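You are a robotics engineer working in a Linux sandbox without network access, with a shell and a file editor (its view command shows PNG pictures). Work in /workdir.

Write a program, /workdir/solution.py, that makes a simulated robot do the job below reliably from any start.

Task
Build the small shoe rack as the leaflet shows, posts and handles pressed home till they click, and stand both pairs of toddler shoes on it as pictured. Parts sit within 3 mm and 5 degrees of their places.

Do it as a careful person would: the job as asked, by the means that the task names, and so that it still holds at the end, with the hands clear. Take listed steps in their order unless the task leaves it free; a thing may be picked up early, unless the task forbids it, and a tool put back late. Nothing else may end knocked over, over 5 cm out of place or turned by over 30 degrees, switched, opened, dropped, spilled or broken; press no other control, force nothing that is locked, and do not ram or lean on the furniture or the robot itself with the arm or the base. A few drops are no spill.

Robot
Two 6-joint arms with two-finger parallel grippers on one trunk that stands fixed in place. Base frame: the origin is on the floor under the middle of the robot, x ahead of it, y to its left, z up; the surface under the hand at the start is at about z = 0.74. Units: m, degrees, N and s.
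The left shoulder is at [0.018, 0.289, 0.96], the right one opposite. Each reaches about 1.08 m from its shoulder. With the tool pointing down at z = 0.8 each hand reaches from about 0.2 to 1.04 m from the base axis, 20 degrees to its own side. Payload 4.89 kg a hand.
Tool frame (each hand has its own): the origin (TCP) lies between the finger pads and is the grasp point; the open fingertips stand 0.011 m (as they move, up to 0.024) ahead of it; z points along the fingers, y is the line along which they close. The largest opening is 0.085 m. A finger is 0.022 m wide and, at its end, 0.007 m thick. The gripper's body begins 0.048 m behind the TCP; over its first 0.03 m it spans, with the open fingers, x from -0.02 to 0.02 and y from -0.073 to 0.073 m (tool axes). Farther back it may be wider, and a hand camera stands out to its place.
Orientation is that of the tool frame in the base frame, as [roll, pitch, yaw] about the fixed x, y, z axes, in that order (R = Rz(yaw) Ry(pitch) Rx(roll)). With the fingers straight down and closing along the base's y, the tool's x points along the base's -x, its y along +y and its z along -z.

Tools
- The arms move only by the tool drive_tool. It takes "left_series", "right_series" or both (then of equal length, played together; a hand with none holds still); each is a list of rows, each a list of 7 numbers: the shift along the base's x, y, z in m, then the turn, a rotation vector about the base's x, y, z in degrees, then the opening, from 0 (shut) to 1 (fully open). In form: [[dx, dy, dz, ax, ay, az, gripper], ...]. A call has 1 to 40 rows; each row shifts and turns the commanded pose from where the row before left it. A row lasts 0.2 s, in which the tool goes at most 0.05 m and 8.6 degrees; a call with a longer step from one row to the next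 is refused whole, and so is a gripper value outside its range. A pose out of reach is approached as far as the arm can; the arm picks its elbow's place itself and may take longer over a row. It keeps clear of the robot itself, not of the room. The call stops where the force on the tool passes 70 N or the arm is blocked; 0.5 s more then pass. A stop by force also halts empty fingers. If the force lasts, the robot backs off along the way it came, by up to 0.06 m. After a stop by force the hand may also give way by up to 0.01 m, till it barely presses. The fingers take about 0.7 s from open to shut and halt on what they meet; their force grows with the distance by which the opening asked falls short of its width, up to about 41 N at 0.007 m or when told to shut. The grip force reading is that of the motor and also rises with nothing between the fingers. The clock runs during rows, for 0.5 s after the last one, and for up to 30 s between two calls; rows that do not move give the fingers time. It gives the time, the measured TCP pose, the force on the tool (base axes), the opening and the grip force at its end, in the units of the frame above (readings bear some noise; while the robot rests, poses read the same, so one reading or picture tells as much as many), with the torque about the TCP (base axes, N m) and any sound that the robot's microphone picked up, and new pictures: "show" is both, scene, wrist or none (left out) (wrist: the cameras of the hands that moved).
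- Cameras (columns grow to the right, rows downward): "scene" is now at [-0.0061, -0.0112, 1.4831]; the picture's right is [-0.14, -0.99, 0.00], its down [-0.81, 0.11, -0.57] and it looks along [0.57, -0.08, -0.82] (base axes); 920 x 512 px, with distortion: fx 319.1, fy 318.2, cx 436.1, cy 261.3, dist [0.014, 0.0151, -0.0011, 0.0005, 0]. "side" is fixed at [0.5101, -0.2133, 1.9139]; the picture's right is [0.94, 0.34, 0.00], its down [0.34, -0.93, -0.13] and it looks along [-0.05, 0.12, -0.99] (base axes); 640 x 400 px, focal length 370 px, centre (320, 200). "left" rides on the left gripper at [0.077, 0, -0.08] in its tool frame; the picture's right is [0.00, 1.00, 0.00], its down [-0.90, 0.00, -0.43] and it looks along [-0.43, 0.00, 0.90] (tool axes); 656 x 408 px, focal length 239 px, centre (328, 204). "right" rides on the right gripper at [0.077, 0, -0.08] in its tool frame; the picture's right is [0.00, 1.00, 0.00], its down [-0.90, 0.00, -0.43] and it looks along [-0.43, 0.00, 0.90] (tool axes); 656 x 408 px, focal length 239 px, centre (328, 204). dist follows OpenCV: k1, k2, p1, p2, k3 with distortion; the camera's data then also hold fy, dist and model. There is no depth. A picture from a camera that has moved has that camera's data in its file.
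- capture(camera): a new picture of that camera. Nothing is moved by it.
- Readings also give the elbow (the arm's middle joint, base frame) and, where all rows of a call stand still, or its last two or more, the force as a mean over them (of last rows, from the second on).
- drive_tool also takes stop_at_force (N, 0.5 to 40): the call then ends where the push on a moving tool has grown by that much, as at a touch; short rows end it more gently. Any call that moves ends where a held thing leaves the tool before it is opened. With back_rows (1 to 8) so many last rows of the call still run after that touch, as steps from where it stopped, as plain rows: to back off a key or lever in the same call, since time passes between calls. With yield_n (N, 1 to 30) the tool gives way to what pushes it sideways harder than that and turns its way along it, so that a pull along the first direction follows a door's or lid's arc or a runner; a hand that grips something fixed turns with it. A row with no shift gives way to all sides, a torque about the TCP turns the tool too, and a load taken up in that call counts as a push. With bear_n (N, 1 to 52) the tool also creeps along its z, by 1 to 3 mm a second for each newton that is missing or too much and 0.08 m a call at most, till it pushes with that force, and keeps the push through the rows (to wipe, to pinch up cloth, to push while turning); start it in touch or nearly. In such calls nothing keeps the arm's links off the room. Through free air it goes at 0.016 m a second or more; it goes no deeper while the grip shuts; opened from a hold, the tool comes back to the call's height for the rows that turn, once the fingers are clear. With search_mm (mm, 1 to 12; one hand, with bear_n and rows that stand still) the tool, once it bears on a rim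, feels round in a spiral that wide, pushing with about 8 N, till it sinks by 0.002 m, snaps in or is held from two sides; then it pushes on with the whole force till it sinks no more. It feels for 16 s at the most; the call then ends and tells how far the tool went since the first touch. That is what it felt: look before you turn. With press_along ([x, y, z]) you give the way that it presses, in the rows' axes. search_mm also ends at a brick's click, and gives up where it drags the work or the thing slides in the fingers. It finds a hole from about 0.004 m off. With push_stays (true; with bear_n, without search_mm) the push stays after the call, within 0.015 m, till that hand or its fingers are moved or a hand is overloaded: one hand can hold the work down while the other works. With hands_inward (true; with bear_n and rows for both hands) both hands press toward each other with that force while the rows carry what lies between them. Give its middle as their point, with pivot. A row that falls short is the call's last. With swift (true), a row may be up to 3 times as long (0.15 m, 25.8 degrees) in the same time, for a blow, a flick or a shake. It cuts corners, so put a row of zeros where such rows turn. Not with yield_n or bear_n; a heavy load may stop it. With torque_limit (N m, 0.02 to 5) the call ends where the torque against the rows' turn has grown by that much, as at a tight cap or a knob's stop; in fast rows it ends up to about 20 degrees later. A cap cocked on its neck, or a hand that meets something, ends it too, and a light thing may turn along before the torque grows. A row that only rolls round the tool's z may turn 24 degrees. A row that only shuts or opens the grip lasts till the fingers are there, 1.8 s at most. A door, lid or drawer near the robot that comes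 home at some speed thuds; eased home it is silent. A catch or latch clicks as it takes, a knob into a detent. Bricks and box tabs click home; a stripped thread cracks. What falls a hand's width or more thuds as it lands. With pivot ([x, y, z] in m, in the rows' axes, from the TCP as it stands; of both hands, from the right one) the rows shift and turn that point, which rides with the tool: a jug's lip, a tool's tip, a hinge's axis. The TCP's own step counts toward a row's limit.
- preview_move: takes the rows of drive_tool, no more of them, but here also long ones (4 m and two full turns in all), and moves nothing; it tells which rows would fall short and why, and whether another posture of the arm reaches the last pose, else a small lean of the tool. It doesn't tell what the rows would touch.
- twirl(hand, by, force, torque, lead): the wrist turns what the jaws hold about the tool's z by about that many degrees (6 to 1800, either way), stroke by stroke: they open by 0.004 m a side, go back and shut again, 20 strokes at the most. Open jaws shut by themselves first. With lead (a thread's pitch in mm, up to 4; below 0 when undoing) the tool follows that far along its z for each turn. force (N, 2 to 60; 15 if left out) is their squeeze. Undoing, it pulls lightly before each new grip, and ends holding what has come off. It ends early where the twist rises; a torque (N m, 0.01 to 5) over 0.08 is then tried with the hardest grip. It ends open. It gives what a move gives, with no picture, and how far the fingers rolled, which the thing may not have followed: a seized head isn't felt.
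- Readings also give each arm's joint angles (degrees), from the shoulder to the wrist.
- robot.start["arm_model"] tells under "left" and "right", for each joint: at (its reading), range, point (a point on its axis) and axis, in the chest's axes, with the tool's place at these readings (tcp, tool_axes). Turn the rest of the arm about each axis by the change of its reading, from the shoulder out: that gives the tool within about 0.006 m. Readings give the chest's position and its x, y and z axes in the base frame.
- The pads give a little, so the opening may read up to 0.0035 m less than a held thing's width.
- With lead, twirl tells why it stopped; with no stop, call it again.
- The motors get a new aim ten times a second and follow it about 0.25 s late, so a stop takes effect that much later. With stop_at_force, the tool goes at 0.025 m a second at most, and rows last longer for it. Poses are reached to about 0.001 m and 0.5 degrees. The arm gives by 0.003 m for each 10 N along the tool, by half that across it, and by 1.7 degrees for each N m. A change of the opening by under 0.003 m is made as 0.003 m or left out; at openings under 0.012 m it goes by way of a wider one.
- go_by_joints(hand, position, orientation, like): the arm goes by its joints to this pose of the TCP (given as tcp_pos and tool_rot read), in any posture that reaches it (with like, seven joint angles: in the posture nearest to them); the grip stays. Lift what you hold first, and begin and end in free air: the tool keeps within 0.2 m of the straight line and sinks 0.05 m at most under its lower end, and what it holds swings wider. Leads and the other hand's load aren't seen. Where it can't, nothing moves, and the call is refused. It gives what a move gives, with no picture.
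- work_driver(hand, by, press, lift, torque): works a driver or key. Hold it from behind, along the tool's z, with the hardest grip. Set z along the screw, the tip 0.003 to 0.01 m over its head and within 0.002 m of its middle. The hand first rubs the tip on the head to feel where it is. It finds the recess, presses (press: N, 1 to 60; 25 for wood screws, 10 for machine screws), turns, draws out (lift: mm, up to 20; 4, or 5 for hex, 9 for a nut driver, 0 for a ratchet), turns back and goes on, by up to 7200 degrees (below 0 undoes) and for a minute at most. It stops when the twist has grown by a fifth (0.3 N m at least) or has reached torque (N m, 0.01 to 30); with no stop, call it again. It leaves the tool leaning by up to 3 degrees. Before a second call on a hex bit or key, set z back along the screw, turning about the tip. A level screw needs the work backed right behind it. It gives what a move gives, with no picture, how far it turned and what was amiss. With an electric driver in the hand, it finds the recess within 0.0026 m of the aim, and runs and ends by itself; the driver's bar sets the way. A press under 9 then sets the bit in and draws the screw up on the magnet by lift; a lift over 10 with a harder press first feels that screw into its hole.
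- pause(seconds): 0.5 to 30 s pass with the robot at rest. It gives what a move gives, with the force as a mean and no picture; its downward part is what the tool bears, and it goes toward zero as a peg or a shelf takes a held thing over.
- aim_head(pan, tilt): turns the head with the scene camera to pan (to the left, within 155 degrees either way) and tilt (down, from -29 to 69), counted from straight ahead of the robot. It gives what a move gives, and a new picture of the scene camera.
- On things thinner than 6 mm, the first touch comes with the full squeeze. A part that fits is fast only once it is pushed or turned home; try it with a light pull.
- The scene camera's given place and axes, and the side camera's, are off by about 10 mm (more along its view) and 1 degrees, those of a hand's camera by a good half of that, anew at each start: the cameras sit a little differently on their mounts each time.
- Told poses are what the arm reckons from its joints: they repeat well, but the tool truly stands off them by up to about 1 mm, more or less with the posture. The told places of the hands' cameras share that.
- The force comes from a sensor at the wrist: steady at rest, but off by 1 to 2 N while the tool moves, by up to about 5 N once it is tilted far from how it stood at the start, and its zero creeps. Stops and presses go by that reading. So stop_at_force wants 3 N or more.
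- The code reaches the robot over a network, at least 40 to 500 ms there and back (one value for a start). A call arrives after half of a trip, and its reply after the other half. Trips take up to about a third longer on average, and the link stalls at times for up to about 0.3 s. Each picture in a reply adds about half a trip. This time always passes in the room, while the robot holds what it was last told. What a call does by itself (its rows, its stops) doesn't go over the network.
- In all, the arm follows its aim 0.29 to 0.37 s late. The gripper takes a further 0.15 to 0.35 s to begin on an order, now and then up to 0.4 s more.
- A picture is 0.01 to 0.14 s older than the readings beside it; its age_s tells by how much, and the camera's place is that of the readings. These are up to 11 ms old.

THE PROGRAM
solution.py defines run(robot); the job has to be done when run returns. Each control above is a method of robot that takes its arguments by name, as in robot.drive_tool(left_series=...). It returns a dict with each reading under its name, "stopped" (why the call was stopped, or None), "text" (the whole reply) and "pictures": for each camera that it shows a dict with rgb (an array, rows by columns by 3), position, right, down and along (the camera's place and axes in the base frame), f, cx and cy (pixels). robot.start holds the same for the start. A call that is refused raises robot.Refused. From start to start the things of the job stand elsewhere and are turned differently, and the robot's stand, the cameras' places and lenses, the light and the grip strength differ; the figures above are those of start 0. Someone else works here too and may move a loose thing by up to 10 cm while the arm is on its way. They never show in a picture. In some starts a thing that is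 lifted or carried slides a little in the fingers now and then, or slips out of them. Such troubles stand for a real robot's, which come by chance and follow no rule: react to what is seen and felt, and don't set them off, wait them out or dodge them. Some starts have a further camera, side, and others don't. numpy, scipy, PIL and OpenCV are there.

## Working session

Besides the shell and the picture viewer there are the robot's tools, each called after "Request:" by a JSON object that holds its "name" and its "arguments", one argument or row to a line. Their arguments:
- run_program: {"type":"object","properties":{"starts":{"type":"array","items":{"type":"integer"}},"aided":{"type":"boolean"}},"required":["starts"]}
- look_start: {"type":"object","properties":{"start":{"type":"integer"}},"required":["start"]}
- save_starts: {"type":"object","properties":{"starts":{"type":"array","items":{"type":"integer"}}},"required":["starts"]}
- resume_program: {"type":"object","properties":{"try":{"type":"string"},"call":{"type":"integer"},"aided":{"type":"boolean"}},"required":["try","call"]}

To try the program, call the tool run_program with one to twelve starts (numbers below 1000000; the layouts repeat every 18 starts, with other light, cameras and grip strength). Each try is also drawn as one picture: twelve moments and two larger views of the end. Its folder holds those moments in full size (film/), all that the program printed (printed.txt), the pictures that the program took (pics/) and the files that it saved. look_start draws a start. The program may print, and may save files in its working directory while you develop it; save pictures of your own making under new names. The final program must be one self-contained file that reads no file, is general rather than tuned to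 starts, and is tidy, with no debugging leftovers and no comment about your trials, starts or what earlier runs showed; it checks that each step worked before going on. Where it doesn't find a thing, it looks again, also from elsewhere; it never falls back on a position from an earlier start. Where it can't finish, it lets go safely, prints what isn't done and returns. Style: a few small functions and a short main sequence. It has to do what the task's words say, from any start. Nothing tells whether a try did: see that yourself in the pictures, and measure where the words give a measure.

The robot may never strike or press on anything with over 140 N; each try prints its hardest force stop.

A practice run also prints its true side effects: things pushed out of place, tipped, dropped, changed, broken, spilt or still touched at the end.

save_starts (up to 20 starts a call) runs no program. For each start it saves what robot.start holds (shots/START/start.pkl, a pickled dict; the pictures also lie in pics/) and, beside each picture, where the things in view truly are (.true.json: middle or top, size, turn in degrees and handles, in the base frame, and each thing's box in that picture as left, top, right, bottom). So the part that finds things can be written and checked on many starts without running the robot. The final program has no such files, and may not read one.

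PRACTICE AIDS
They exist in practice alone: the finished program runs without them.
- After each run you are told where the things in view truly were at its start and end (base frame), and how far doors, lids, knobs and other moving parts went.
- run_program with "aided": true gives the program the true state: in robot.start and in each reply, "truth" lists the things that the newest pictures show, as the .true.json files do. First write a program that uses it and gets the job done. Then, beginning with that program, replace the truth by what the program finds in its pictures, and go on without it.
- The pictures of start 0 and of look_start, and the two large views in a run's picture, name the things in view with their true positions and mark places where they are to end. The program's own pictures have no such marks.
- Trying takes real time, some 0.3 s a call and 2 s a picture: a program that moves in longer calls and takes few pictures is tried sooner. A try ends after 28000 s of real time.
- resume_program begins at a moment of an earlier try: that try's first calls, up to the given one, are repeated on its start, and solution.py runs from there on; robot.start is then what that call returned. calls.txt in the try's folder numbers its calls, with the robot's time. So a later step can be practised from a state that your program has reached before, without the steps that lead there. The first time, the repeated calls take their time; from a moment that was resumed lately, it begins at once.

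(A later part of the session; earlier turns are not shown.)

Request:
{"name": "run_program", "arguments": {
  "starts": [117,120,121,122,123,125,126,128,129,132,135,153]
}}

```text
start 117: the program ran to its end; ended at 816 s after 321 calls; force stops 0; side effects: none; picture: runs/031_start117/film.png
truly, at the start (base frame, m): bottom tier middle [0.693, -0.026, 0.767], turned -90.0 degrees; end rail middle [0.508, 0.09, 0.773], turned -90.0 degrees; end rail middle [0.509, 0.158, 0.773], turned -90.0 degrees; shelf rod middle [0.601, -0.276, 0.763], turned 0.0 degrees; shelf rod middle [0.601, -0.318, 0.763], turned 0.0 degrees; shelf rod middle [0.601, -0.36, 0.763], turned 0.0 degrees; shelf rod middle [0.601, -0.402, 0.763], turned 0.0 degrees; shelf rod middle [0.6, -0.444, 0.763], turned 0.0 degrees; left pink toddler shoe middle [0.689, 0.452, 0.778], turned -22.0 degrees; right pink toddler shoe middle [0.496, 0.379, 0.783], turned 149.0 degrees; left teal toddler shoe middle [0.68, 0.311, 0.783], turned -179.0 degrees; right teal toddler shoe middle [0.523, 0.234, 0.783], turned -12.0 degrees; rack post middle [0.467, 0.011, 0.812], turned -90.0 degrees; rack post middle [0.539, 0.011, 0.812], turned -90.0 degrees; rack post middle [0.466, -0.061, 0.812], turned -90.0 degrees; rack post middle [0.538, -0.061, 0.812], turned -90.0 degrees
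truly, at the end (base frame, m): bottom tier middle [0.693, -0.026, 0.767], turned -90.0 degrees; end rail middle [0.693, -0.191, 0.89], turned -90.0 degrees; end rail middle [0.694, 0.14, 0.89], turned 90.0 degrees; shelf rod middle [0.753, -0.025, 0.898], turned 90.0 degrees; shelf rod middle [0.724, -0.025, 0.898], turned 90.0 degrees; shelf rod middle [0.693, -0.025, 0.898], turned 90.0 degrees; shelf rod middle [0.663, -0.024, 0.898], turned 90.0 degrees; shelf rod middle [0.633, -0.026, 0.898], turned 90.0 degrees; left pink toddler shoe middle [0.696, 0.082, 0.937], turned -3.0 degrees; right pink toddler shoe middle [0.696, 0.016, 0.937], turned 0.0 degrees; left teal toddler shoe middle [0.694, -0.067, 0.937], turned -1.0 degrees; right teal toddler shoe middle [0.695, -0.133, 0.937], turned 0.0 degrees; rack post middle [0.634, 0.139, 0.824], turned -91.0 degrees; rack post middle [0.754, 0.139, 0.824], turned -92.0 degrees; rack post middle [0.632, -0.191, 0.824], turned -97.0 degrees; rack post middle [0.752, -0.191, 0.824], turned -91.0 degrees
right teal shoe: it slipped out; looking again

start 120: the program ran to its end; ended at 875 s after 310 calls; force stops 0; side effects: none; picture: runs/031_start120/film.png
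truly, at the start (base frame, m): bottom tier middle [0.641, 0.041, 0.767], turned -90.0 degrees; end rail middle [0.441, 0.132, 0.773], turned -72.0 degrees; end rail middle [0.456, 0.223, 0.773], turned -90.0 degrees; shelf rod middle [0.552, -0.211, 0.763], turned 0.0 degrees; shelf rod middle [0.552, -0.253, 0.763], turned 0.0 degrees; shelf rod middle [0.552, -0.295, 0.763], turned 0.0 degrees; shelf rod middle [0.552, -0.337, 0.763], turned 0.0 degrees; shelf rod middle [0.552, -0.379, 0.763], turned 0.0 degrees; left pink toddler shoe middle [0.641, 0.315, 0.783], turned 4.0 degrees; right pink toddler shoe middle [0.438, 0.496, 0.783], turned 68.0 degrees; left teal toddler shoe middle [0.634, 0.517, 0.779], turned 99.0 degrees; right teal toddler shoe middle [0.416, 0.33, 0.783], turned 179.0 degrees; rack post middle [0.415, 0.076, 0.812], turned -90.0 degrees; rack post middle [0.487, 0.076, 0.812], turned -90.0 degrees; rack post middle [0.415, 0.004, 0.812], turned -90.0 degrees; rack post middle [0.487, 0.004, 0.812], turned -90.0 degrees
truly, at the end (base frame, m): bottom tier middle [0.642, 0.041, 0.767], turned -90.0 degrees; end rail middle [0.643, -0.124, 0.89], turned -90.0 degrees; end rail middle [0.642, 0.205, 0.89], turned 90.0 degrees; shelf rod middle [0.703, 0.041, 0.899], turned -90.0 degrees; shelf rod middle [0.672, 0.042, 0.898], turned -90.0 degrees; shelf rod middle [0.643, 0.042, 0.898], turned -90.0 degrees; shelf rod middle [0.613, 0.041, 0.898], turned -90.0 degrees; shelf rod middle [0.583, 0.041, 0.898], turned -90.0 degrees; left pink toddler shoe middle [0.645, 0.149, 0.937], turned -1.0 degrees; right pink toddler shoe middle [0.645, 0.082, 0.937], turned 0.0 degrees; left teal toddler shoe middle [0.645, 0.0, 0.937], turned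 -1.0 degrees; right teal toddler shoe middle [0.645, -0.067, 0.937], turned 0.0 degrees; rack post middle [0.581, 0.205, 0.824], turned -91.0 degrees; rack post middle [0.701, 0.206, 0.824], turned -92.0 degrees; rack post middle [0.582, -0.125, 0.824], turned -88.0 degrees; rack post middle [0.702, -0.124, 0.824], turned -89.0 degrees
right pink shoe: the right pink shoe is no longer where it was; looking again

start 121: the program ran to its end; ended at 891 s after 340 calls; force stops 0; side effects: none; picture: runs/031_start121/film.png
truly, at the start (base frame, m): bottom tier middle [0.544, -0.087, 0.767], turned -89.0 degrees; end rail middle [0.366, -0.005, 0.773], turned 94.0 degrees; end rail middle [0.357, 0.094, 0.773], turned -89.0 degrees; shelf rod middle [0.456, -0.339, 0.763], turned 1.0 degrees; shelf rod middle [0.457, -0.381, 0.763], turned 1.0 degrees; shelf rod middle [0.457, -0.422, 0.763], turned 1.0 degrees; shelf rod middle [0.458, -0.464, 0.763], turned 1.0 degrees; shelf rod middle [0.458, -0.506, 0.763], turned 1.0 degrees; left pink toddler shoe middle [0.424, 0.389, 0.778], turned -180.0 degrees; right pink toddler shoe middle [0.365, 0.287, 0.783], turned -5.0 degrees; left teal toddler shoe middle [0.515, 0.237, 0.783], turned 117.0 degrees; right teal toddler shoe middle [0.348, 0.18, 0.783], turned 161.0 degrees; rack post middle [0.317, -0.053, 0.812], turned -89.0 degrees; rack post middle [0.389, -0.052, 0.812], turned -89.0 degrees; rack post middle [0.318, -0.125, 0.812], turned -89.0 degrees; rack post middle [0.39, -0.124, 0.812], turned -89.0 degrees
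truly, at the end (base frame, m): bottom tier middle [0.544, -0.087, 0.767], turned -89.0 degrees; end rail middle [0.547, -0.252, 0.89], turned -89.0 degrees; end rail middle [0.543, 0.078, 0.89], turned 91.0 degrees; shelf rod middle [0.605, -0.085, 0.899], turned -89.0 degrees; shelf rod middle [0.575, -0.085, 0.898], turned -89.0 degrees; shelf rod middle [0.545, -0.086, 0.898], turned -89.0 degrees; shelf rod middle [0.515, -0.087, 0.898], turned -89.0 degrees; shelf rod middle [0.484, -0.086, 0.898], turned -89.0 degrees; left pink toddler shoe middle [0.545, 0.022, 0.937], turned 1.0 degrees; right pink toddler shoe middle [0.546, -0.045, 0.937], turned 2.0 degrees; left teal toddler shoe middle [0.548, -0.128, 0.937], turned -1.0 degrees; right teal toddler shoe middle [0.548, -0.194, 0.937], turned 1.0 degrees; rack post middle [0.483, 0.078, 0.824], turned -89.0 degrees; rack post middle [0.603, 0.079, 0.824], turned -92.0 degrees; rack post middle [0.486, -0.252, 0.824], turned -93.0 degrees; rack post middle [0.606, -0.251, 0.824], turned -92.0 degrees
rod: it slipped out; looking again
handle: the handle has moved; looking again
left pink shoe: it slipped out; looking again

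start 122: the program ran to its end; ended at 775 s after 309 calls; force stops 0; side effects: none; picture: runs/031_start122/film.png
truly, at the start (base frame, m): bottom tier middle [0.635, 0.003, 0.767], turned -90.0 degrees; end rail middle [0.449, 0.117, 0.773], turned -90.0 degrees; end rail middle [0.448, 0.185, 0.773], turned -90.0 degrees; shelf rod middle [0.546, -0.249, 0.763], turned 0.0 degrees; shelf rod middle [0.547, -0.291, 0.763], turned 0.0 degrees; shelf rod middle [0.547, -0.333, 0.763], turned 0.0 degrees; shelf rod middle [0.547, -0.375, 0.763], turned 0.0 degrees; shelf rod middle [0.548, -0.417, 0.763], turned 0.0 degrees; left pink toddler shoe middle [0.633, 0.278, 0.783], turned 4.0 degrees; right pink toddler shoe middle [0.464, 0.462, 0.782], turned 74.0 degrees; left teal toddler shoe middle [0.6, 0.412, 0.783], turned 86.0 degrees; right teal toddler shoe middle [0.424, 0.294, 0.783], turned 134.0 degrees; rack post middle [0.408, 0.037, 0.812], turned -90.0 degrees; rack post middle [0.48, 0.038, 0.812], turned -90.0 degrees; rack post middle [0.409, -0.035, 0.812], turned -90.0 degrees; rack post middle [0.481, -0.034, 0.812], turned -90.0 degrees
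truly, at the end (base frame, m): bottom tier middle [0.635, 0.003, 0.767], turned -90.0 degrees; end rail middle [0.637, -0.162, 0.89], turned -90.0 degrees; end rail middle [0.634, 0.167, 0.89], turned 90.0 degrees; shelf rod middle [0.696, 0.003, 0.898], turned -90.0 degrees; shelf rod middle [0.666, 0.003, 0.898], turned -89.0 degrees; shelf rod middle [0.636, 0.003, 0.898], turned -89.0 degrees; shelf rod middle [0.605, 0.003, 0.898], turned -90.0 degrees; shelf rod middle [0.576, 0.002, 0.898], turned -89.0 degrees; left pink toddler shoe middle [0.637, 0.11, 0.937], turned -1.0 degrees; right pink toddler shoe middle [0.638, 0.044, 0.937], turned 2.0 degrees; left teal toddler shoe middle [0.639, -0.038, 0.937], turned 0.0 degrees; right teal toddler shoe middle [0.639, -0.105, 0.937], turned 1.0 degrees; rack post middle [0.574, 0.168, 0.824], turned 128.0 degrees; rack post middle [0.694, 0.168, 0.824], turned -90.0 degrees; rack post middle [0.576, -0.162, 0.824], turned -94.0 degrees; rack post middle [0.696, -0.162, 0.824], turned -93.0 degrees
post: it slipped out; looking again
right pink shoe: the right pink shoe is no longer where it was; looking again

start 123: the program ran to its end; ended at 863 s after 323 calls; force stops 0; side effects: none; picture: runs/031_start123/film.png
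truly, at the start (base frame, m): bottom tier middle [0.739, 0.05, 0.767], turned -89.0 degrees; end rail middle [0.553, 0.163, 0.773], turned -89.0 degrees; end rail middle [0.552, 0.231, 0.773], turned -89.0 degrees; shelf rod middle [0.652, -0.202, 0.763], turned 1.0 degrees; shelf rod middle [0.653, -0.244, 0.763], turned 1.0 degrees; shelf rod middle [0.653, -0.286, 0.763], turned 1.0 degrees; shelf rod middle [0.654, -0.328, 0.763], turned 1.0 degrees; shelf rod middle [0.654, -0.37, 0.763], turned 1.0 degrees; left pink toddler shoe middle [0.736, 0.325, 0.783], turned 5.0 degrees; right pink toddler shoe middle [0.493, 0.48, 0.783], turned 35.0 degrees; left teal toddler shoe middle [0.771, 0.516, 0.78], turned 88.0 degrees; right teal toddler shoe middle [0.56, 0.324, 0.783], turned 8.0 degrees; rack post middle [0.513, 0.084, 0.812], turned -89.0 degrees; rack post middle [0.585, 0.085, 0.812], turned -89.0 degrees; rack post middle [0.513, 0.012, 0.812], turned -89.0 degrees; rack post middle [0.585, 0.013, 0.812], turned -89.0 degrees
truly, at the end (base frame, m): bottom tier middle [0.739, 0.05, 0.767], turned -89.0 degrees; end rail middle [0.742, -0.114, 0.89], turned -89.0 degrees; end rail middle [0.738, 0.215, 0.89], turned 91.0 degrees; shelf rod middle [0.8, 0.051, 0.899], turned -89.0 degrees; shelf rod middle [0.77, 0.051, 0.898], turned -89.0 degrees; shelf rod middle [0.74, 0.051, 0.898], turned -89.0 degrees; shelf rod middle [0.71, 0.049, 0.898], turned -89.0 degrees; shelf rod middle [0.68, 0.049, 0.899], turned -89.0 degrees; left pink toddler shoe middle [0.741, 0.158, 0.937], turned 0.0 degrees; right pink toddler shoe middle [0.742, 0.091, 0.937], turned 1.0 degrees; left teal toddler shoe middle [0.743, 0.009, 0.937], turned 0.0 degrees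; right teal toddler shoe middle [0.743, -0.058, 0.937], turned 1.0 degrees; rack post middle [0.677, 0.215, 0.824], turned -85.0 degrees; rack post middle [0.797, 0.216, 0.824], turned -86.0 degrees; rack post middle [0.681, -0.115, 0.824], turned -85.0 degrees; rack post middle [0.801, -0.114, 0.824], turned -88.0 degrees
rod: it slipped out; looking again
right teal shoe: the right teal shoe has moved; looking again

start 125: the program ran to its end; ended at 717 s after 280 calls; force stops 0; side effects: none; picture: runs/031_start125/film.png
truly, at the start (base frame, m): bottom tier middle [0.587, 0.098, 0.767], turned -91.0 degrees; end rail middle [0.323, 0.124, 0.773], turned -179.0 degrees; end rail middle [0.405, 0.284, 0.773], turned -91.0 degrees; shelf rod middle [0.493, -0.151, 0.763], turned -1.0 degrees; shelf rod middle [0.492, -0.193, 0.763], turned -1.0 degrees; shelf rod middle [0.491, -0.235, 0.763], turned -1.0 degrees; shelf rod middle [0.49, -0.277, 0.763], turned -1.0 degrees; shelf rod middle [0.49, -0.319, 0.763], turned -1.0 degrees; left pink toddler shoe middle [0.61, 0.378, 0.783], turned -5.0 degrees; right pink toddler shoe middle [0.422, 0.568, 0.78], turned 90.0 degrees; left teal toddler shoe middle [0.621, 0.489, 0.783], turned 143.0 degrees; right teal toddler shoe middle [0.417, 0.377, 0.783], turned 6.0 degrees; rack post middle [0.362, 0.138, 0.812], turned -91.0 degrees; rack post middle [0.434, 0.137, 0.812], turned -91.0 degrees; rack post middle [0.36, 0.066, 0.812], turned -91.0 degrees; rack post middle [0.432, 0.065, 0.812], turned -91.0 degrees
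truly, at the end (base frame, m): bottom tier middle [0.587, 0.098, 0.767], turned -91.0 degrees; end rail middle [0.584, -0.067, 0.89], turned -91.0 degrees; end rail middle [0.59, 0.263, 0.89], turned 89.0 degrees; shelf rod middle [0.647, 0.096, 0.899], turned 89.0 degrees; shelf rod middle [0.618, 0.097, 0.898], turned 89.0 degrees; shelf rod middle [0.587, 0.097, 0.898], turned 89.0 degrees; shelf rod middle [0.557, 0.098, 0.898], turned 89.0 degrees; shelf rod middle [0.528, 0.099, 0.898], turned 89.0 degrees; left pink toddler shoe middle [0.592, 0.205, 0.937], turned -2.0 degrees; right pink toddler shoe middle [0.591, 0.14, 0.937], turned -1.0 degrees; left teal toddler shoe middle [0.589, 0.058, 0.937], turned -2.0 degrees; right teal toddler shoe middle [0.589, -0.01, 0.937], turned -1.0 degrees; rack post middle [0.53, 0.264, 0.824], turned -89.0 degrees; rack post middle [0.65, 0.262, 0.824], turned -94.0 degrees; rack post middle [0.524, -0.066, 0.824], turned -88.0 degrees; rack post middle [0.644, -0.068, 0.824], turned -92.0 degrees

start 126: the program ran to its end; ended at 800 s after 304 calls; force stops 0; side effects: none; picture: runs/031_start126/film.png
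truly, at the start (base frame, m): bottom tier middle [0.638, -0.065, 0.767], turned -90.0 degrees; end rail middle [0.46, 0.021, 0.773], turned 100.0 degrees; end rail middle [0.453, 0.118, 0.773], turned -90.0 degrees; shelf rod middle [0.548, -0.316, 0.763], turned 0.0 degrees; shelf rod middle [0.548, -0.358, 0.763], turned 0.0 degrees; shelf rod middle [0.548, -0.4, 0.763], turned 0.0 degrees; shelf rod middle [0.548, -0.442, 0.763], turned 0.0 degrees; shelf rod middle [0.548, -0.484, 0.763], turned 0.0 degrees; left pink toddler shoe middle [0.638, 0.21, 0.783], turned 4.0 degrees; right pink toddler shoe middle [0.434, 0.355, 0.783], turned 170.0 degrees; left teal toddler shoe middle [0.657, 0.396, 0.781], turned 30.0 degrees; right teal toddler shoe middle [0.404, 0.202, 0.783], turned 21.0 degrees; rack post middle [0.412, -0.029, 0.812], turned -90.0 degrees; rack post middle [0.484, -0.029, 0.812], turned -90.0 degrees; rack post middle [0.412, -0.101, 0.812], turned -90.0 degrees; rack post middle [0.484, -0.101, 0.812], turned -90.0 degrees
truly, at the end (base frame, m): bottom tier middle [0.638, -0.065, 0.767], turned -90.0 degrees; end rail middle [0.638, -0.229, 0.89], turned -90.0 degrees; end rail middle [0.639, 0.1, 0.89], turned 90.0 degrees; shelf rod middle [0.698, -0.064, 0.898], turned 90.0 degrees; shelf rod middle [0.668, -0.064, 0.898], turned 90.0 degrees; shelf rod middle [0.639, -0.064, 0.898], turned 90.0 degrees; shelf rod middle [0.608, -0.065, 0.898], turned 90.0 degrees; shelf rod middle [0.579, -0.064, 0.898], turned -90.0 degrees; left pink toddler shoe middle [0.641, 0.043, 0.937], turned -1.0 degrees; right pink toddler shoe middle [0.641, -0.024, 0.937], turned 1.0 degrees; left teal toddler shoe middle [0.641, -0.106, 0.937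], turned -1.0 degrees; right teal toddler shoe middle [0.641, -0.172, 0.937], turned 1.0 degrees; rack post middle [0.578, 0.1, 0.824], turned -85.0 degrees; rack post middle [0.698, 0.1, 0.824], turned -85.0 degrees; rack post middle [0.578, -0.23, 0.824], turned -93.0 degrees; rack post middle [0.698, -0.23, 0.824], turned -92.0 degrees

start 128: the program ran to its end; ended at 649 s after 262 calls; force stops 0; side effects: none; picture: runs/031_start128/film.png
truly, at the start (base frame, m): bottom tier middle [0.588, -0.065, 0.767], turned -90.0 degrees; end rail middle [0.403, 0.05, 0.773], turned -90.0 degrees; end rail middle [0.403, 0.118, 0.773], turned -90.0 degrees; shelf rod middle [0.498, -0.316, 0.763], turned 0.0 degrees; shelf rod middle [0.498, -0.358, 0.763], turned 0.0 degrees; shelf rod middle [0.498, -0.4, 0.763], turned 0.0 degrees; shelf rod middle [0.498, -0.442, 0.763], turned 0.0 degrees; shelf rod middle [0.498, -0.484, 0.763], turned 0.0 degrees; left pink toddler shoe middle [0.588, 0.21, 0.783], turned 4.0 degrees; right pink toddler shoe middle [0.424, 0.341, 0.783], turned -80.0 degrees; left teal toddler shoe middle [0.624, 0.406, 0.78], turned -100.0 degrees; right teal toddler shoe middle [0.405, 0.219, 0.783], turned 7.0 degrees; rack post middle [0.362, -0.029, 0.812], turned -90.0 degrees; rack post middle [0.434, -0.029, 0.812], turned -90.0 degrees; rack post middle [0.362, -0.101, 0.812], turned -90.0 degrees; rack post middle [0.434, -0.101, 0.812], turned -90.0 degrees
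truly, at the end (base frame, m): bottom tier middle [0.588, -0.065, 0.767], turned -90.0 degrees; end rail middle [0.589, -0.23, 0.89], turned -90.0 degrees; end rail middle [0.589, 0.1, 0.89], turned 90.0 degrees; shelf rod middle [0.649, -0.064, 0.898], turned -90.0 degrees; shelf rod middle [0.618, -0.064, 0.898], turned -90.0 degrees; shelf rod middle [0.589, -0.064, 0.898], turned -90.0 degrees; shelf rod middle [0.559, -0.064, 0.898], turned 90.0 degrees; shelf rod middle [0.529, -0.064, 0.899], turned 90.0 degrees; left pink toddler shoe middle [0.591, 0.043, 0.937], turned -1.0 degrees; right pink toddler shoe middle [0.592, -0.024, 0.937], turned 0.0 degrees; left teal toddler shoe middle [0.59, -0.106, 0.937], turned -4.0 degrees; right teal toddler shoe middle [0.591, -0.172, 0.937], turned 0.0 degrees; rack post middle [0.528, 0.1, 0.824], turned -90.0 degrees; rack post middle [0.648, 0.1, 0.824], turned -87.0 degrees; rack post middle [0.528, -0.23, 0.824], turned -90.0 degrees; rack post middle [0.648, -0.23, 0.824], turned -90.0 degrees

start 129: the program ran to its end; ended at 789 s after 275 calls; force stops 0; side effects: none; picture: runs/031_start129/film.png
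truly, at the start (base frame, m): bottom tier middle [0.638, -0.065, 0.767], turned -90.0 degrees; end rail middle [0.453, 0.05, 0.773], turned -90.0 degrees; end rail middle [0.437, 0.118, 0.773], turned -114.0 degrees; shelf rod middle [0.548, -0.316, 0.763], turned 0.0 degrees; shelf rod middle [0.548, -0.358, 0.763], turned 0.0 degrees; shelf rod middle [0.548, -0.4, 0.763], turned 0.0 degrees; shelf rod middle [0.548, -0.442, 0.763], turned 0.0 degrees; shelf rod middle [0.548, -0.484, 0.763], turned 0.0 degrees; left pink toddler shoe middle [0.638, 0.21, 0.783], turned 4.0 degrees; right pink toddler shoe middle [0.416, 0.329, 0.783], turned 155.0 degrees; left teal toddler shoe middle [0.602, 0.412, 0.778], turned -20.0 degrees; right teal toddler shoe middle [0.416, 0.212, 0.783], turned -174.0 degrees; rack post middle [0.412, -0.029, 0.812], turned -90.0 degrees; rack post middle [0.484, -0.029, 0.812], turned -90.0 degrees; rack post middle [0.412, -0.101, 0.812], turned -90.0 degrees; rack post middle [0.484, -0.101, 0.812], turned -90.0 degrees
truly, at the end (base frame, m): bottom tier middle [0.638, -0.065, 0.767], turned -90.0 degrees; end rail middle [0.639, -0.23, 0.89], turned -90.0 degrees; end rail middle [0.639, 0.1, 0.89], turned 90.0 degrees; shelf rod middle [0.698, -0.065, 0.898], turned 90.0 degrees; shelf rod middle [0.669, -0.065, 0.898], turned 90.0 degrees; shelf rod middle [0.639, -0.066, 0.898], turned -90.0 degrees; shelf rod middle [0.609, -0.064, 0.898], turned -90.0 degrees; shelf rod middle [0.579, -0.064, 0.898], turned 90.0 degrees; left pink toddler shoe middle [0.641, 0.042, 0.937], turned 0.0 degrees; right pink toddler shoe middle [0.642, -0.024, 0.937], turned 0.0 degrees; left teal toddler shoe middle [0.641, -0.104,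 0.937], turned 1.0 degrees; right teal toddler shoe middle [0.641, -0.173, 0.937], turned 1.0 degrees; rack post middle [0.578, 0.1, 0.824], turned -91.0 degrees; rack post middle [0.698, 0.1, 0.824], turned -91.0 degrees; rack post middle [0.578, -0.23, 0.824], turned -90.0 degrees; rack post middle [0.698, -0.23, 0.824], turned -91.0 degrees

start 132: the program ran to its end; ended at 738 s after 284 calls; force stops 0; side effects: none; picture: runs/031_start132/film.png
truly, at the start (base frame, m): bottom tier middle [0.738, -0.015, 0.767], turned -90.0 degrees; end rail middle [0.553, 0.1, 0.773], turned -90.0 degrees; end rail middle [0.553, 0.168, 0.773], turned -90.0 degrees; shelf rod middle [0.648, -0.266, 0.763], turned 0.0 degrees; shelf rod middle [0.648, -0.308, 0.763], turned 0.0 degrees; shelf rod middle [0.648, -0.35, 0.763], turned 0.0 degrees; shelf rod middle [0.648, -0.392, 0.763], turned 0.0 degrees; shelf rod middle [0.648, -0.434, 0.763], turned 0.0 degrees; left pink toddler shoe middle [0.782, 0.268, 0.783], turned 173.0 degrees; right pink toddler shoe middle [0.536, 0.448, 0.781], turned 79.0 degrees; left teal toddler shoe middle [0.744, 0.423, 0.783], turned 155.0 degrees; right teal toddler shoe middle [0.563, 0.261, 0.783], turned 7.0 degrees; rack post middle [0.512, 0.021, 0.812], turned -90.0 degrees; rack post middle [0.584, 0.021, 0.812], turned -90.0 degrees; rack post middle [0.512, -0.051, 0.812], turned -90.0 degrees; rack post middle [0.584, -0.051, 0.812], turned -90.0 degrees
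truly, at the end (base frame, m): bottom tier middle [0.738, -0.015, 0.767], turned -90.0 degrees; end rail middle [0.739, -0.18, 0.89], turned -90.0 degrees; end rail middle [0.739, 0.15, 0.89], turned 90.0 degrees; shelf rod middle [0.799, -0.015, 0.899], turned 90.0 degrees; shelf rod middle [0.769, -0.015, 0.898], turned -90.0 degrees; shelf rod middle [0.739, -0.014, 0.898], turned -90.0 degrees; shelf rod middle [0.709, -0.016, 0.898], turned -90.0 degrees; shelf rod middle [0.679, -0.016, 0.899], turned -90.0 degrees; left pink toddler shoe middle [0.742, 0.093, 0.937], turned -1.0 degrees; right pink toddler shoe middle [0.741, 0.027, 0.937], turned 1.0 degrees; left teal toddler shoe middle [0.741, -0.056, 0.937], turned -1.0 degrees; right teal toddler shoe middle [0.74, -0.122, 0.937], turned 1.0 degrees; rack post middle [0.678, 0.15, 0.824], turned -87.0 degrees; rack post middle [0.798, 0.15, 0.824], turned -86.0 degrees; rack post middle [0.678, -0.18, 0.824], turned -92.0 degrees; rack post middle [0.798, -0.18, 0.824], turned -79.0 degrees
right pink shoe: the right pink shoe is no longer where it was; looking again

start 135: the program ran to its end; ended at 1029 s after 362 calls; force stops 0; side effects: none; picture: runs/031_start135/film.png
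truly, at the start (base frame, m): bottom tier middle [0.693, -0.026, 0.767], turned -90.0 degrees; end rail middle [0.508, 0.09, 0.773], turned -90.0 degrees; end rail middle [0.509, 0.158, 0.773], turned -90.0 degrees; shelf rod middle [0.601, -0.277, 0.763], turned 0.0 degrees; shelf rod middle [0.601, -0.319, 0.763], turned 0.0 degrees; shelf rod middle [0.601, -0.361, 0.763], turned 0.0 degrees; shelf rod middle [0.6, -0.403, 0.763], turned 0.0 degrees; shelf rod middle [0.6, -0.445, 0.763], turned 0.0 degrees; left pink toddler shoe middle [0.689, 0.452, 0.778], turned -22.0 degrees; right pink toddler shoe middle [0.496, 0.379, 0.783], turned 149.0 degrees; left teal toddler shoe middle [0.68, 0.31, 0.783], turned -179.0 degrees; right teal toddler shoe middle [0.523, 0.233, 0.783], turned -12.0 degrees; rack post middle [0.467, 0.011, 0.812], turned -90.0 degrees; rack post middle [0.539, 0.011, 0.812], turned -90.0 degrees; rack post middle [0.466, -0.061, 0.812], turned -90.0 degrees; rack post middle [0.538, -0.061, 0.812], turned -90.0 degrees
truly, at the end (base frame, m): bottom tier middle [0.693, -0.026, 0.767], turned -90.0 degrees; end rail middle [0.692, -0.191, 0.89], turned -90.0 degrees; end rail middle [0.694, 0.139, 0.89], turned 89.0 degrees; shelf rod middle [0.753, -0.027, 0.898], turned 90.0 degrees; shelf rod middle [0.723, -0.027, 0.898], turned 90.0 degrees; shelf rod middle [0.693, -0.027, 0.898], turned 90.0 degrees; shelf rod middle [0.663, -0.025, 0.898], turned 89.0 degrees; shelf rod middle [0.633, -0.025, 0.898], turned 89.0 degrees; left pink toddler shoe middle [0.696, 0.083, 0.937], turned -1.0 degrees; right pink toddler shoe middle [0.696, 0.015, 0.937], turned -1.0 degrees; left teal toddler shoe middle [0.694, -0.066, 0.937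], turned -1.0 degrees; right teal toddler shoe middle [0.694, -0.132, 0.937], turned 2.0 degrees; rack post middle [0.634, 0.14, 0.824], turned -33.0 degrees; rack post middle [0.754, 0.139, 0.824], turned -88.0 degrees; rack post middle [0.631, -0.19, 0.824], turned -91.0 degrees; rack post middle [0.751, -0.191, 0.824], turned -92.0 degrees
post: the post is not where it was let go; looking again

start 153: the program ran to its end; ended at 1011 s after 394 calls; force stops 0; side effects: none; picture: runs/031_start153/film.png
truly, at the start (base frame, m): bottom tier middle [0.693, -0.026, 0.767], turned -90.0 degrees; end rail middle [0.508, 0.09, 0.773], turned -90.0 degrees; end rail middle [0.509, 0.158, 0.773], turned -90.0 degrees; shelf rod middle [0.601, -0.277, 0.763], turned 0.0 degrees; shelf rod middle [0.601, -0.319, 0.763], turned 0.0 degrees; shelf rod middle [0.601, -0.361, 0.763], turned 0.0 degrees; shelf rod middle [0.6, -0.403, 0.763], turned 0.0 degrees; shelf rod middle [0.6, -0.445, 0.763], turned 0.0 degrees; left pink toddler shoe middle [0.689, 0.452, 0.778], turned -22.0 degrees; right pink toddler shoe middle [0.496, 0.379, 0.783], turned 149.0 degrees; left teal toddler shoe middle [0.68, 0.31, 0.783], turned -179.0 degrees; right teal toddler shoe middle [0.523, 0.233, 0.783], turned -12.0 degrees; rack post middle [0.467, 0.011, 0.812], turned -90.0 degrees; rack post middle [0.539, 0.011, 0.812], turned -90.0 degrees; rack post middle [0.466, -0.061, 0.812], turned -90.0 degrees; rack post middle [0.538, -0.061, 0.812], turned -90.0 degrees
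truly, at the end (base frame, m): bottom tier middle [0.693, -0.026, 0.767], turned -90.0 degrees; end rail middle [0.693, -0.191, 0.89], turned -90.0 degrees; end rail middle [0.694, 0.14, 0.89], turned 90.0 degrees; shelf rod middle [0.753, -0.027, 0.898], turned 90.0 degrees; shelf rod middle [0.724, -0.027, 0.898], turned 90.0 degrees; shelf rod middle [0.693, -0.027, 0.898], turned 90.0 degrees; shelf rod middle [0.664, -0.027, 0.898], turned 90.0 degrees; shelf rod middle [0.634, -0.027, 0.898], turned 90.0 degrees; left pink toddler shoe middle [0.689, 0.452, 0.778], turned -21.0 degrees; right pink toddler shoe middle [0.496, 0.379, 0.783], turned 149.0 degrees; left teal toddler shoe middle [0.68, 0.31, 0.783], turned -179.0 degrees; right teal toddler shoe middle [0.523, 0.233, 0.783], turned -12.0 degrees; rack post middle [0.634, 0.139, 0.824], turned -92.0 degrees; rack post middle [0.754, 0.139, 0.824], turned -92.0 degrees; rack post middle [0.632, -0.191, 0.824], turned -92.0 degrees; rack post middle [0.752, -0.192, 0.824], turned -94.0 degrees
left pink shoe: no left pink shoe is within grasp; looking again
left pink shoe: no left pink shoe is within grasp; looking again
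left pink shoe: no left pink shoe is within grasp; looking again
left pink shoe: no left pink shoe is within grasp; looking again
left pink shoe: no left pink shoe is within grasp; looking again
left pink shoe: no left pink shoe is within grasp; looking again
left pink shoe: no left pink shoe is within grasp; looking again
left pink shoe: no left pink shoe is within grasp; looking again
left pink shoe: no left pink shoe is within grasp; looking again
left pink shoe: no left pink shoe is within grasp; looking again
left pink shoe: no left pink shoe is within grasp; looking again
left pink shoe: no left pink shoe is within grasp; looking again
Stopped: the left pink shoe could not be put in its place. Not done: left pink shoe, right pink shoe, left teal shoe, right teal shoe
```

```bash
cd /workdir; ls; ls runs | tail -20; wc -l src/*.py; cat dev/h.py; cat runs/031_start153/log.txt | head -120; cat runs/031_start153/printed.txt | tail -30
```

```text
dev
pics
runs
shots
solution.py
src
src_012
src_013
src_015
src_019
src_024
src_025
src_028
src_029
src_031
start0
v
029_start113
029_start114
029_start115
029_start116
029_start117
029_start118
029_start119
030_start117
031_start117
031_start120
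031_start121
031_start122
031_start123
031_start125
031_start126
031_start128
031_start129
031_start132
031_start135
031_start153
  263 src/a_shapes.py
  282 src/b_vision.py
  130 src/c_arm.py
  476 src/d_bench.py
  270 src/e_steps.py
 1421 total
import sys,pickle,time,glob,os
for f in sorted(glob.glob('/workdir/src/[a-z]_*.py')): exec(compile(open(f).read(),f,'exec'))
np.set_printoptions(precision=2,suppress=True,linewidth=200)
STARTS=(0,4,5,6,7,9,11,12,13,14,15,17)
def loadv(f,cams):
    d=pickle.load(open(f,'rb')); h=d['hand']; st=d['state']
    v=View(d['pic'],cams[h],Thing(hand_shape(round(1000*st[h+'_width'])),frame(*st[h+'_tcp_pos'],*st[h+'_tool_rot'])))
    v.truth=d['truth']; return v
def draw(view,things,sc=1.5,hand=False):
    im=cv2.resize(np.clip(view.rgb*(2.5 if hand else 1),0,255).astype(np.uint8),None,fx=sc,fy=sc,interpolation=cv2.INTER_CUBIC)
    for t in things:
        P,miss,_=view.edges(t,[o for o in things if o is not t],2.5)
        for a,m in zip((view.project(P)[0]+.5)*sc-.5,miss): cv2.circle(im,tuple(np.round(a*16).astype(int).tolist()),14,(0,255,0) if abs(m)<1.5 else (255,0,0),-1,cv2.LINE_AA,4)
    if hand:
        for p in view.hand.shape.pieces:
            q=view.project(apply(view.hand.pose,p.corners))[0]
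            cv2.polylines(im,[cv2.convexHull(np.clip(q*sc,-5000,5000).astype(np.int32))],True,(255,255,0),1)
    return im
def save(name,ims,cols=2):
    ims=[i[::-1,::-1] for i in ims]
    h=max(i.shape[0] for i in ims); w=max(i.shape[1] for i in ims)
    W=np.zeros((h*((len(ims)+cols-1)//cols),w*cols,3),np.uint8)
    for n,i in enumerate(ims): W[n//cols*h:n//cols*h+i.shape[0],n%cols*w:n%cols*w+i.shape[1]]=i
    cv2.imwrite(name,W[...,::-1])
cal=pickle.load(open('/workdir/v/cal.pkl','rb'))
def cams_of(s):
    c={}
    for k,(p,g) in cal[s][0].items(): c[k]=Camera(); c[k].pose=p; c[k].grey=g
    return c

KINDS={k.name:k for k in [POST,RAIL,ROD,HANDLE,*SHOES]}
def lv(run,n):
    """load a logged view with its bench"""
    import types
    d=pickle.load(open(f'/workdir/runs/{run}/v{n:03}.pkl','rb'))
    cam=Camera(); cam.pose,cam.grey=d['cam']
    v=View({**d['pic'],'rgb':cv2.imdecode(d['pic']['rgb'],1)},cam,Thing(hand_shape(round(1000*d['width'])),d['pose'])); v.truth=d['truth']; v.d=d
    b=Bench.__new__(Bench); b.origin,b.wall=d['origin'],d['wall']; b.area=d.get('area') or (d['origin'] is not None and (d['origin'][:2]+(-.26,-.43),d['origin'][:2]+(.075,.43)))
    b.rack=Thing(Shape(TIER.pieces+[p.moved(pl) for k,pl in d['built'] for p in KINDS[k].shape.pieces]),d['rack'])
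    b.parts=[Thing(KINDS[k].shape,p,KINDS[k]) for k,p in d['parts']]
    b.shoes={13+SHOES.index(KINDS[k]):Thing(KINDS[k].shape,p,KINDS[k]) for k,p in d.get('shoes',[])}; b.failed=[]; b.brush=0
    b.holders=[Thing(RING if r else STANDS,p) for r,p in d['holders']]
    return v,b

def with_arms(run,v,b):
    import types,re
    st=pickle.load(open('/workdir/shots/0/start.pkl','rb')); r=types.SimpleNamespace(start=st)
    b.arms=[Arm(r,'left'),Arm(r,'right')]; b.arm=b.arms[v.d['hand']=='right']; b.arms[0].wall=b.wall; return b
def desc(b,part,m):
    if not m: return None
    d=lambda T: (lambda c: f'l{norm(c[3:6]):.0f}y{c[6]:.0f}')(m.arm.coordinates(T))
    return m.arm.name,m.number,round(float(m.cost),1),d(part.pose@m.take),d((m.rest if m.goal is None else m.goal)@m.grip),'PUSH' if not m.width else round(1000*(m.opening-m.width)),None if m.rest is None else (((m.rest[:3,3]-b.origin)*1000).round(),round(heading(m.rest)),m.goal is not None and round(angle(m.goal[:3,2],UP)))
def plan(b,p,g):
    for b.brush in (0,.003):
        if m:=direct_move(b,p,p.pose,g) or detour(b,p,p.pose,g) or detour(b,p,p.pose,g,2) or longer_detour(b,p,p.pose,g) or push_free(b,p,p.pose,g): return m
[3 t6] wall 0.652
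[33 t74] calibrated [693.2 -26.6 752.2] [array([ 2.2,  5.4, 12.9, -0.3,  0.6,  0.4]), array([ 4. ,  2. , -4.5,  0.3, -0.1,  0.8])] 1.0 
[33 t74] wall 0.644
[33 t74]   search rod 1 [('rod', array([ -91.3, -250.3,   12.9]), 0, 0, '')]
[33 t74]   search rod 1 [('rod', array([ -91.9, -334.1,   12.9]), 0, 0, '')]
[33 t74]   search rod 1 [('rod', array([ -91.6, -292.2,   12.9]), 180, 0, '')]
[33 t74]   search rod 1 [('rod', array([ -92.2, -376.2,   12.9]), 180, 0, '')]
[33 t74]   search rod 1 [('rod', array([ -92.1, -418.2,   12.9]), 180, 0, '')]
[33 t74]   search end rail 1 [('end rail', array([-183.9,  183.9,   22.8]), 180, 0, '')]
[33 t74]   search end rail 1 [('end rail', array([-184.3,  115.9,   22.8]), 180, 0, '')]
[33 t74]   search handle 1 [('handle', array([-227.7, -163.1,    9.8]), -171, 102, '')]
[33 t74]   search handle 1 [('handle', array([-185.8, -113.8,   23.9]), 180, 0, '')]
[33 t74]   search left pink shoe 1 []
[33 t74]   search left teal shoe 1 [('left teal shoe', array([-13.3, 335.4,  33.3]), -179, 1, '')]
[33 t74]   search right teal shoe 1 [('right teal shoe', array([-170.4,  259. ,   33.7]), -12, 1, '')]
[33 t74]   search post 1 [('post', array([-154.3,  -35.1,   62.5]), -9, 90, '')]
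[33 t74]   search post 1 [('post', array([-153.8,   36.8,   62.5]), -13, 90, '')]
[33 t74]   search post 1 [('post', array([-226.3,  -37.3,   63.3]), 90, 90, '')]
[33 t74]   search post 1 [('post', array([-225.8,   37. ,   62.5]), 28, 90, '')]
[33 t74]   search left pink shoe 5 [('right pink shoe', array([-196.5,  404.6,   32.5]), 150, 2, '')]
[33 t74]   search left pink shoe 5 [('left pink shoe', array([ -2.5, 481.9,  18.5]), -23, 40, '')]
[33 t74]   survey 15 lost []
[33 t74] MOVE post left 0.0 [-153.8   36.8   62.5] l0y-1 l0y-0 
[35 t107]   confirm post [16] True 0.78 
[37 t110]   confirm post [17] True 0.85 
[37 t110]   confirm post [16, 17] True 0.89 
[40 t117]   picked w15.9 [-0.2 -0.1  1.7]
[42 t121]   inhand 18 [ 0.5 -0.3 -0.6] [ 0.  0. -0.] 0.81 
[42 t121]   confirm rack [18] True 0.99 
[43 t125]   lower 4 gap 1.9 [-0.1, 0.2, 1.1]
[44 t126]    ! ['heard: snap']
[44 t126]   seat True heard: snap [-2.5, 1.7, 25.2]
[46 t131] DONE post
[46 t131] MOVE post left 0.0 [-225.8   37.    62.5] l0y-1 l0y-0 
[48 t138]   confirm post [19] True 0.74 
[50 t140]   confirm post [20] True 0.82 
[50 t140]   confirm post [19, 20] True 0.86 
[52 t146]   picked w15.9 [0.6 0.7 0.5]
[54 t150]   inhand 21 [-0.2 -0.5 -0.6] [ 0.  -0.1  0. ] 0.48 
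[54 t150]   confirm rack [21] True 0.95 
[55 t154]   lower 4 gap 1.6 [0.2, -0.2, 1.0]
[56 t156]    ! ['heard: snap']
[56 t156]   seat True heard: snap [-5.8, 2.2, 28.8]
[58 t160] DONE post
[58 t160] MOVE post right 0.3 [-154.3  -35.1   62.5] l0y1 l0y-0 
[61 t172]   confirm post [22] True 0.78 
[63 t175]   confirm post [23] True 0.82 
[63 t175]   confirm post [22, 23] True 0.87 
[65 t180]   picked w15.9 [-0.2 -0.1  0.6]
[67 t185]   inhand 24 [ 0.3 -0.2 -0.4] [ 0.  0. -0.] 0.83 
[67 t185]   confirm rack [24] True 0.99 
[68 t188]   lower 4 gap 1.8 [0.5, 0.0, 2.0]
[69 t190]    ! ['heard: snap']
[69 t190]   seat True heard: snap [-5.2, -1.4, 26.6]
[71 t194] DONE post
[71 t194] MOVE post right 0.1 [-226.3  -37.3   63.3] l3y2 l0y-0 
[73 t201]   confirm post [25] True 0.70 
[75 t203]   confirm post [26] True 0.82 
[75 t203]   confirm post [25, 26] True 0.84 
[77 t209]   picked w15.9 [-0.2 -0.2  0.3]
[79 t214]   inhand 27 [-0.8  0.3 -1.1] [-0.  -0.3  0. ] 0.82 
[79 t214]   confirm rack [27] True 0.93 
[80 t216]   lower 4 gap 20.8 [0.5, -0.3, 0.0]
[81 t219]    ! ['heard: snap']
[81 t219]   lower 15 gap 1.8 [-1.0, 0.0, 0.9]
[81 t219]   seat True heard: snap [-1.0, 0.0, 0.9]
[83 t222] DONE post
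[83 t222] MOVE end rail right 0.0 [-184.3  115.9   22.8] l0y-0 l0y-0 
[85 t226]   confirm end rail [28] True 0.95 
[87 t229]   confirm end rail [29] True 0.97 
[87 t229]   confirm end rail [28, 29] True 0.98 
[90 t236]   picked w25.9 [-0.2 -0.2  1.9]
[92 t240]   inhand 30 [-0.2  0.3  0.5] [ 0.  -0.1 -0. ] 0.95 
[92 t240]   confirm rack [30] True 0.99 
[93 t244]   lower 4 gap -0.5 [0.4, -0.2, 1.0]
[93 t244]   seat True  [0.4, -0.2, 1.0]
[97 t250]   confirm rack [31] True 0.99 
[97 t250]   confirm end rail [31] True 0.94 
[97 t250]   in_place True [ 0.4 -0.3 -0. ] [-0. -0.  0.]
[97 t250] DONE end rail
[97 t250] MOVE end rail left 1.3 [-183.9  183.9   22.8] l0y-180 l0y-0 
[100 t262]   confirm end rail [32] True 0.95 
[102 t265]   confirm end rail [33] True 0.94 
[102 t265]   confirm end rail [32, 33] True 0.96 
[104 t271]   picked w25.9 [-0.1 -0.2  0.6]
[106 t277]   inhand 34 [ 0.1 -0.7  0.7] [-0.  0.  0.] 0.93 
[106 t277]   confirm rack [34] True 0.99 
[107 t280]   lower 4 gap 16.2 [0.2, -1.0, -1.2]
[108 t283]   lower 15 gap -0.7 [-2.4, -3.2, 9.0]
[108 t283]   seat True  [-2.4, -3.2, 9.0]
[112 t289]   confirm rack [35] True 0.99 
[112 t289]   confirm end rail [35] True 0.94 
[112 t289]   in_place True [-0.4 -0.1 -0. ] [-0.  0.  0.]
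[112 t289] DONE end rail
[112 t289] MOVE rod right 0.8 [ -91.3 -250.3   12.9] l0y-0 l0y90 
[115 t301]   confirm rod [36] True 0.95 
[117 t304]   confirm rod [37] True 0.97 
[117 t304]   confirm rod [36, 37] True 0.98 
[119 t309]   picked w10.8 [0.9 0.7 0.5]
[121 t314]   inhand 38 [ 0.  -1.1  0.1] [ 0.   0.1 -0.1] 0.97 
[121 t314]   confirm rack [38] True 0.96 
[122 t318]   lower 4 gap 0.1 [0.0, -0.3, 1.4]
[122 t318]   seat True  [0.0, -0.3, 1.4]
[126 t325]   confirm rack [39] True 0.99 
[126 t325]   confirm rod [39] True 0.95 
[126 t325]   in_place True [ 0.7  0.4 -0.2] [-0.  -0.  -0.1]
[126 t325] DONE rod
[126 t325] MOVE rod right 0.5 [ -91.6 -292.2   12.9] l0y-0 l0y90 
[128 t333]   confirm rod [40] True 0.95 
[130 t336]   confirm rod [41] True 0.97 
[130 t336]   confirm rod [40, 41] True 0.98 
[132 t342]   picked w10.5 [ 0.4 -0.5 -0.4]
[134 t347]   inhand 42 [0.  0.2 0.2] [-0.  0. -0.] 0.95 
[134 t347]   confirm rack [42] True 0.98 
[135 t351]   lower 4 gap 0.2 [0.3, -0.8, 1.6]
[135 t351]   seat True  [0.3, -0.8, 1.6]
[139 t358]   confirm rack [43] True 0.99 
[139 t358]   confirm rod [43] True 0.95 
[139 t358]   in_place True [ 1.6  0.8 -0.3] [-0.  0.  0.]
[139 t358] DONE rod
left pink shoe: no left pink shoe is within grasp; looking again
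left pink shoe: no left pink shoe is within grasp; looking again
left pink shoe: no left pink shoe is within grasp; looking again
left pink shoe: no left pink shoe is within grasp; looking again
left pink shoe: no left pink shoe is within grasp; looking again
left pink shoe: no left pink shoe is within grasp; looking again
left pink shoe: no left pink shoe is within grasp; looking again
left pink shoe: no left pink shoe is within grasp; looking again
left pink shoe: no left pink shoe is within grasp; looking again
left pink shoe: no left pink shoe is within grasp; looking again
left pink shoe: no left pink shoe is within grasp; looking again
left pink shoe: no left pink shoe is within grasp; looking again
Stopped: the left pink shoe could not be put in its place. Not done: left pink shoe, right pink shoe, left teal shoe, right teal shoe
```

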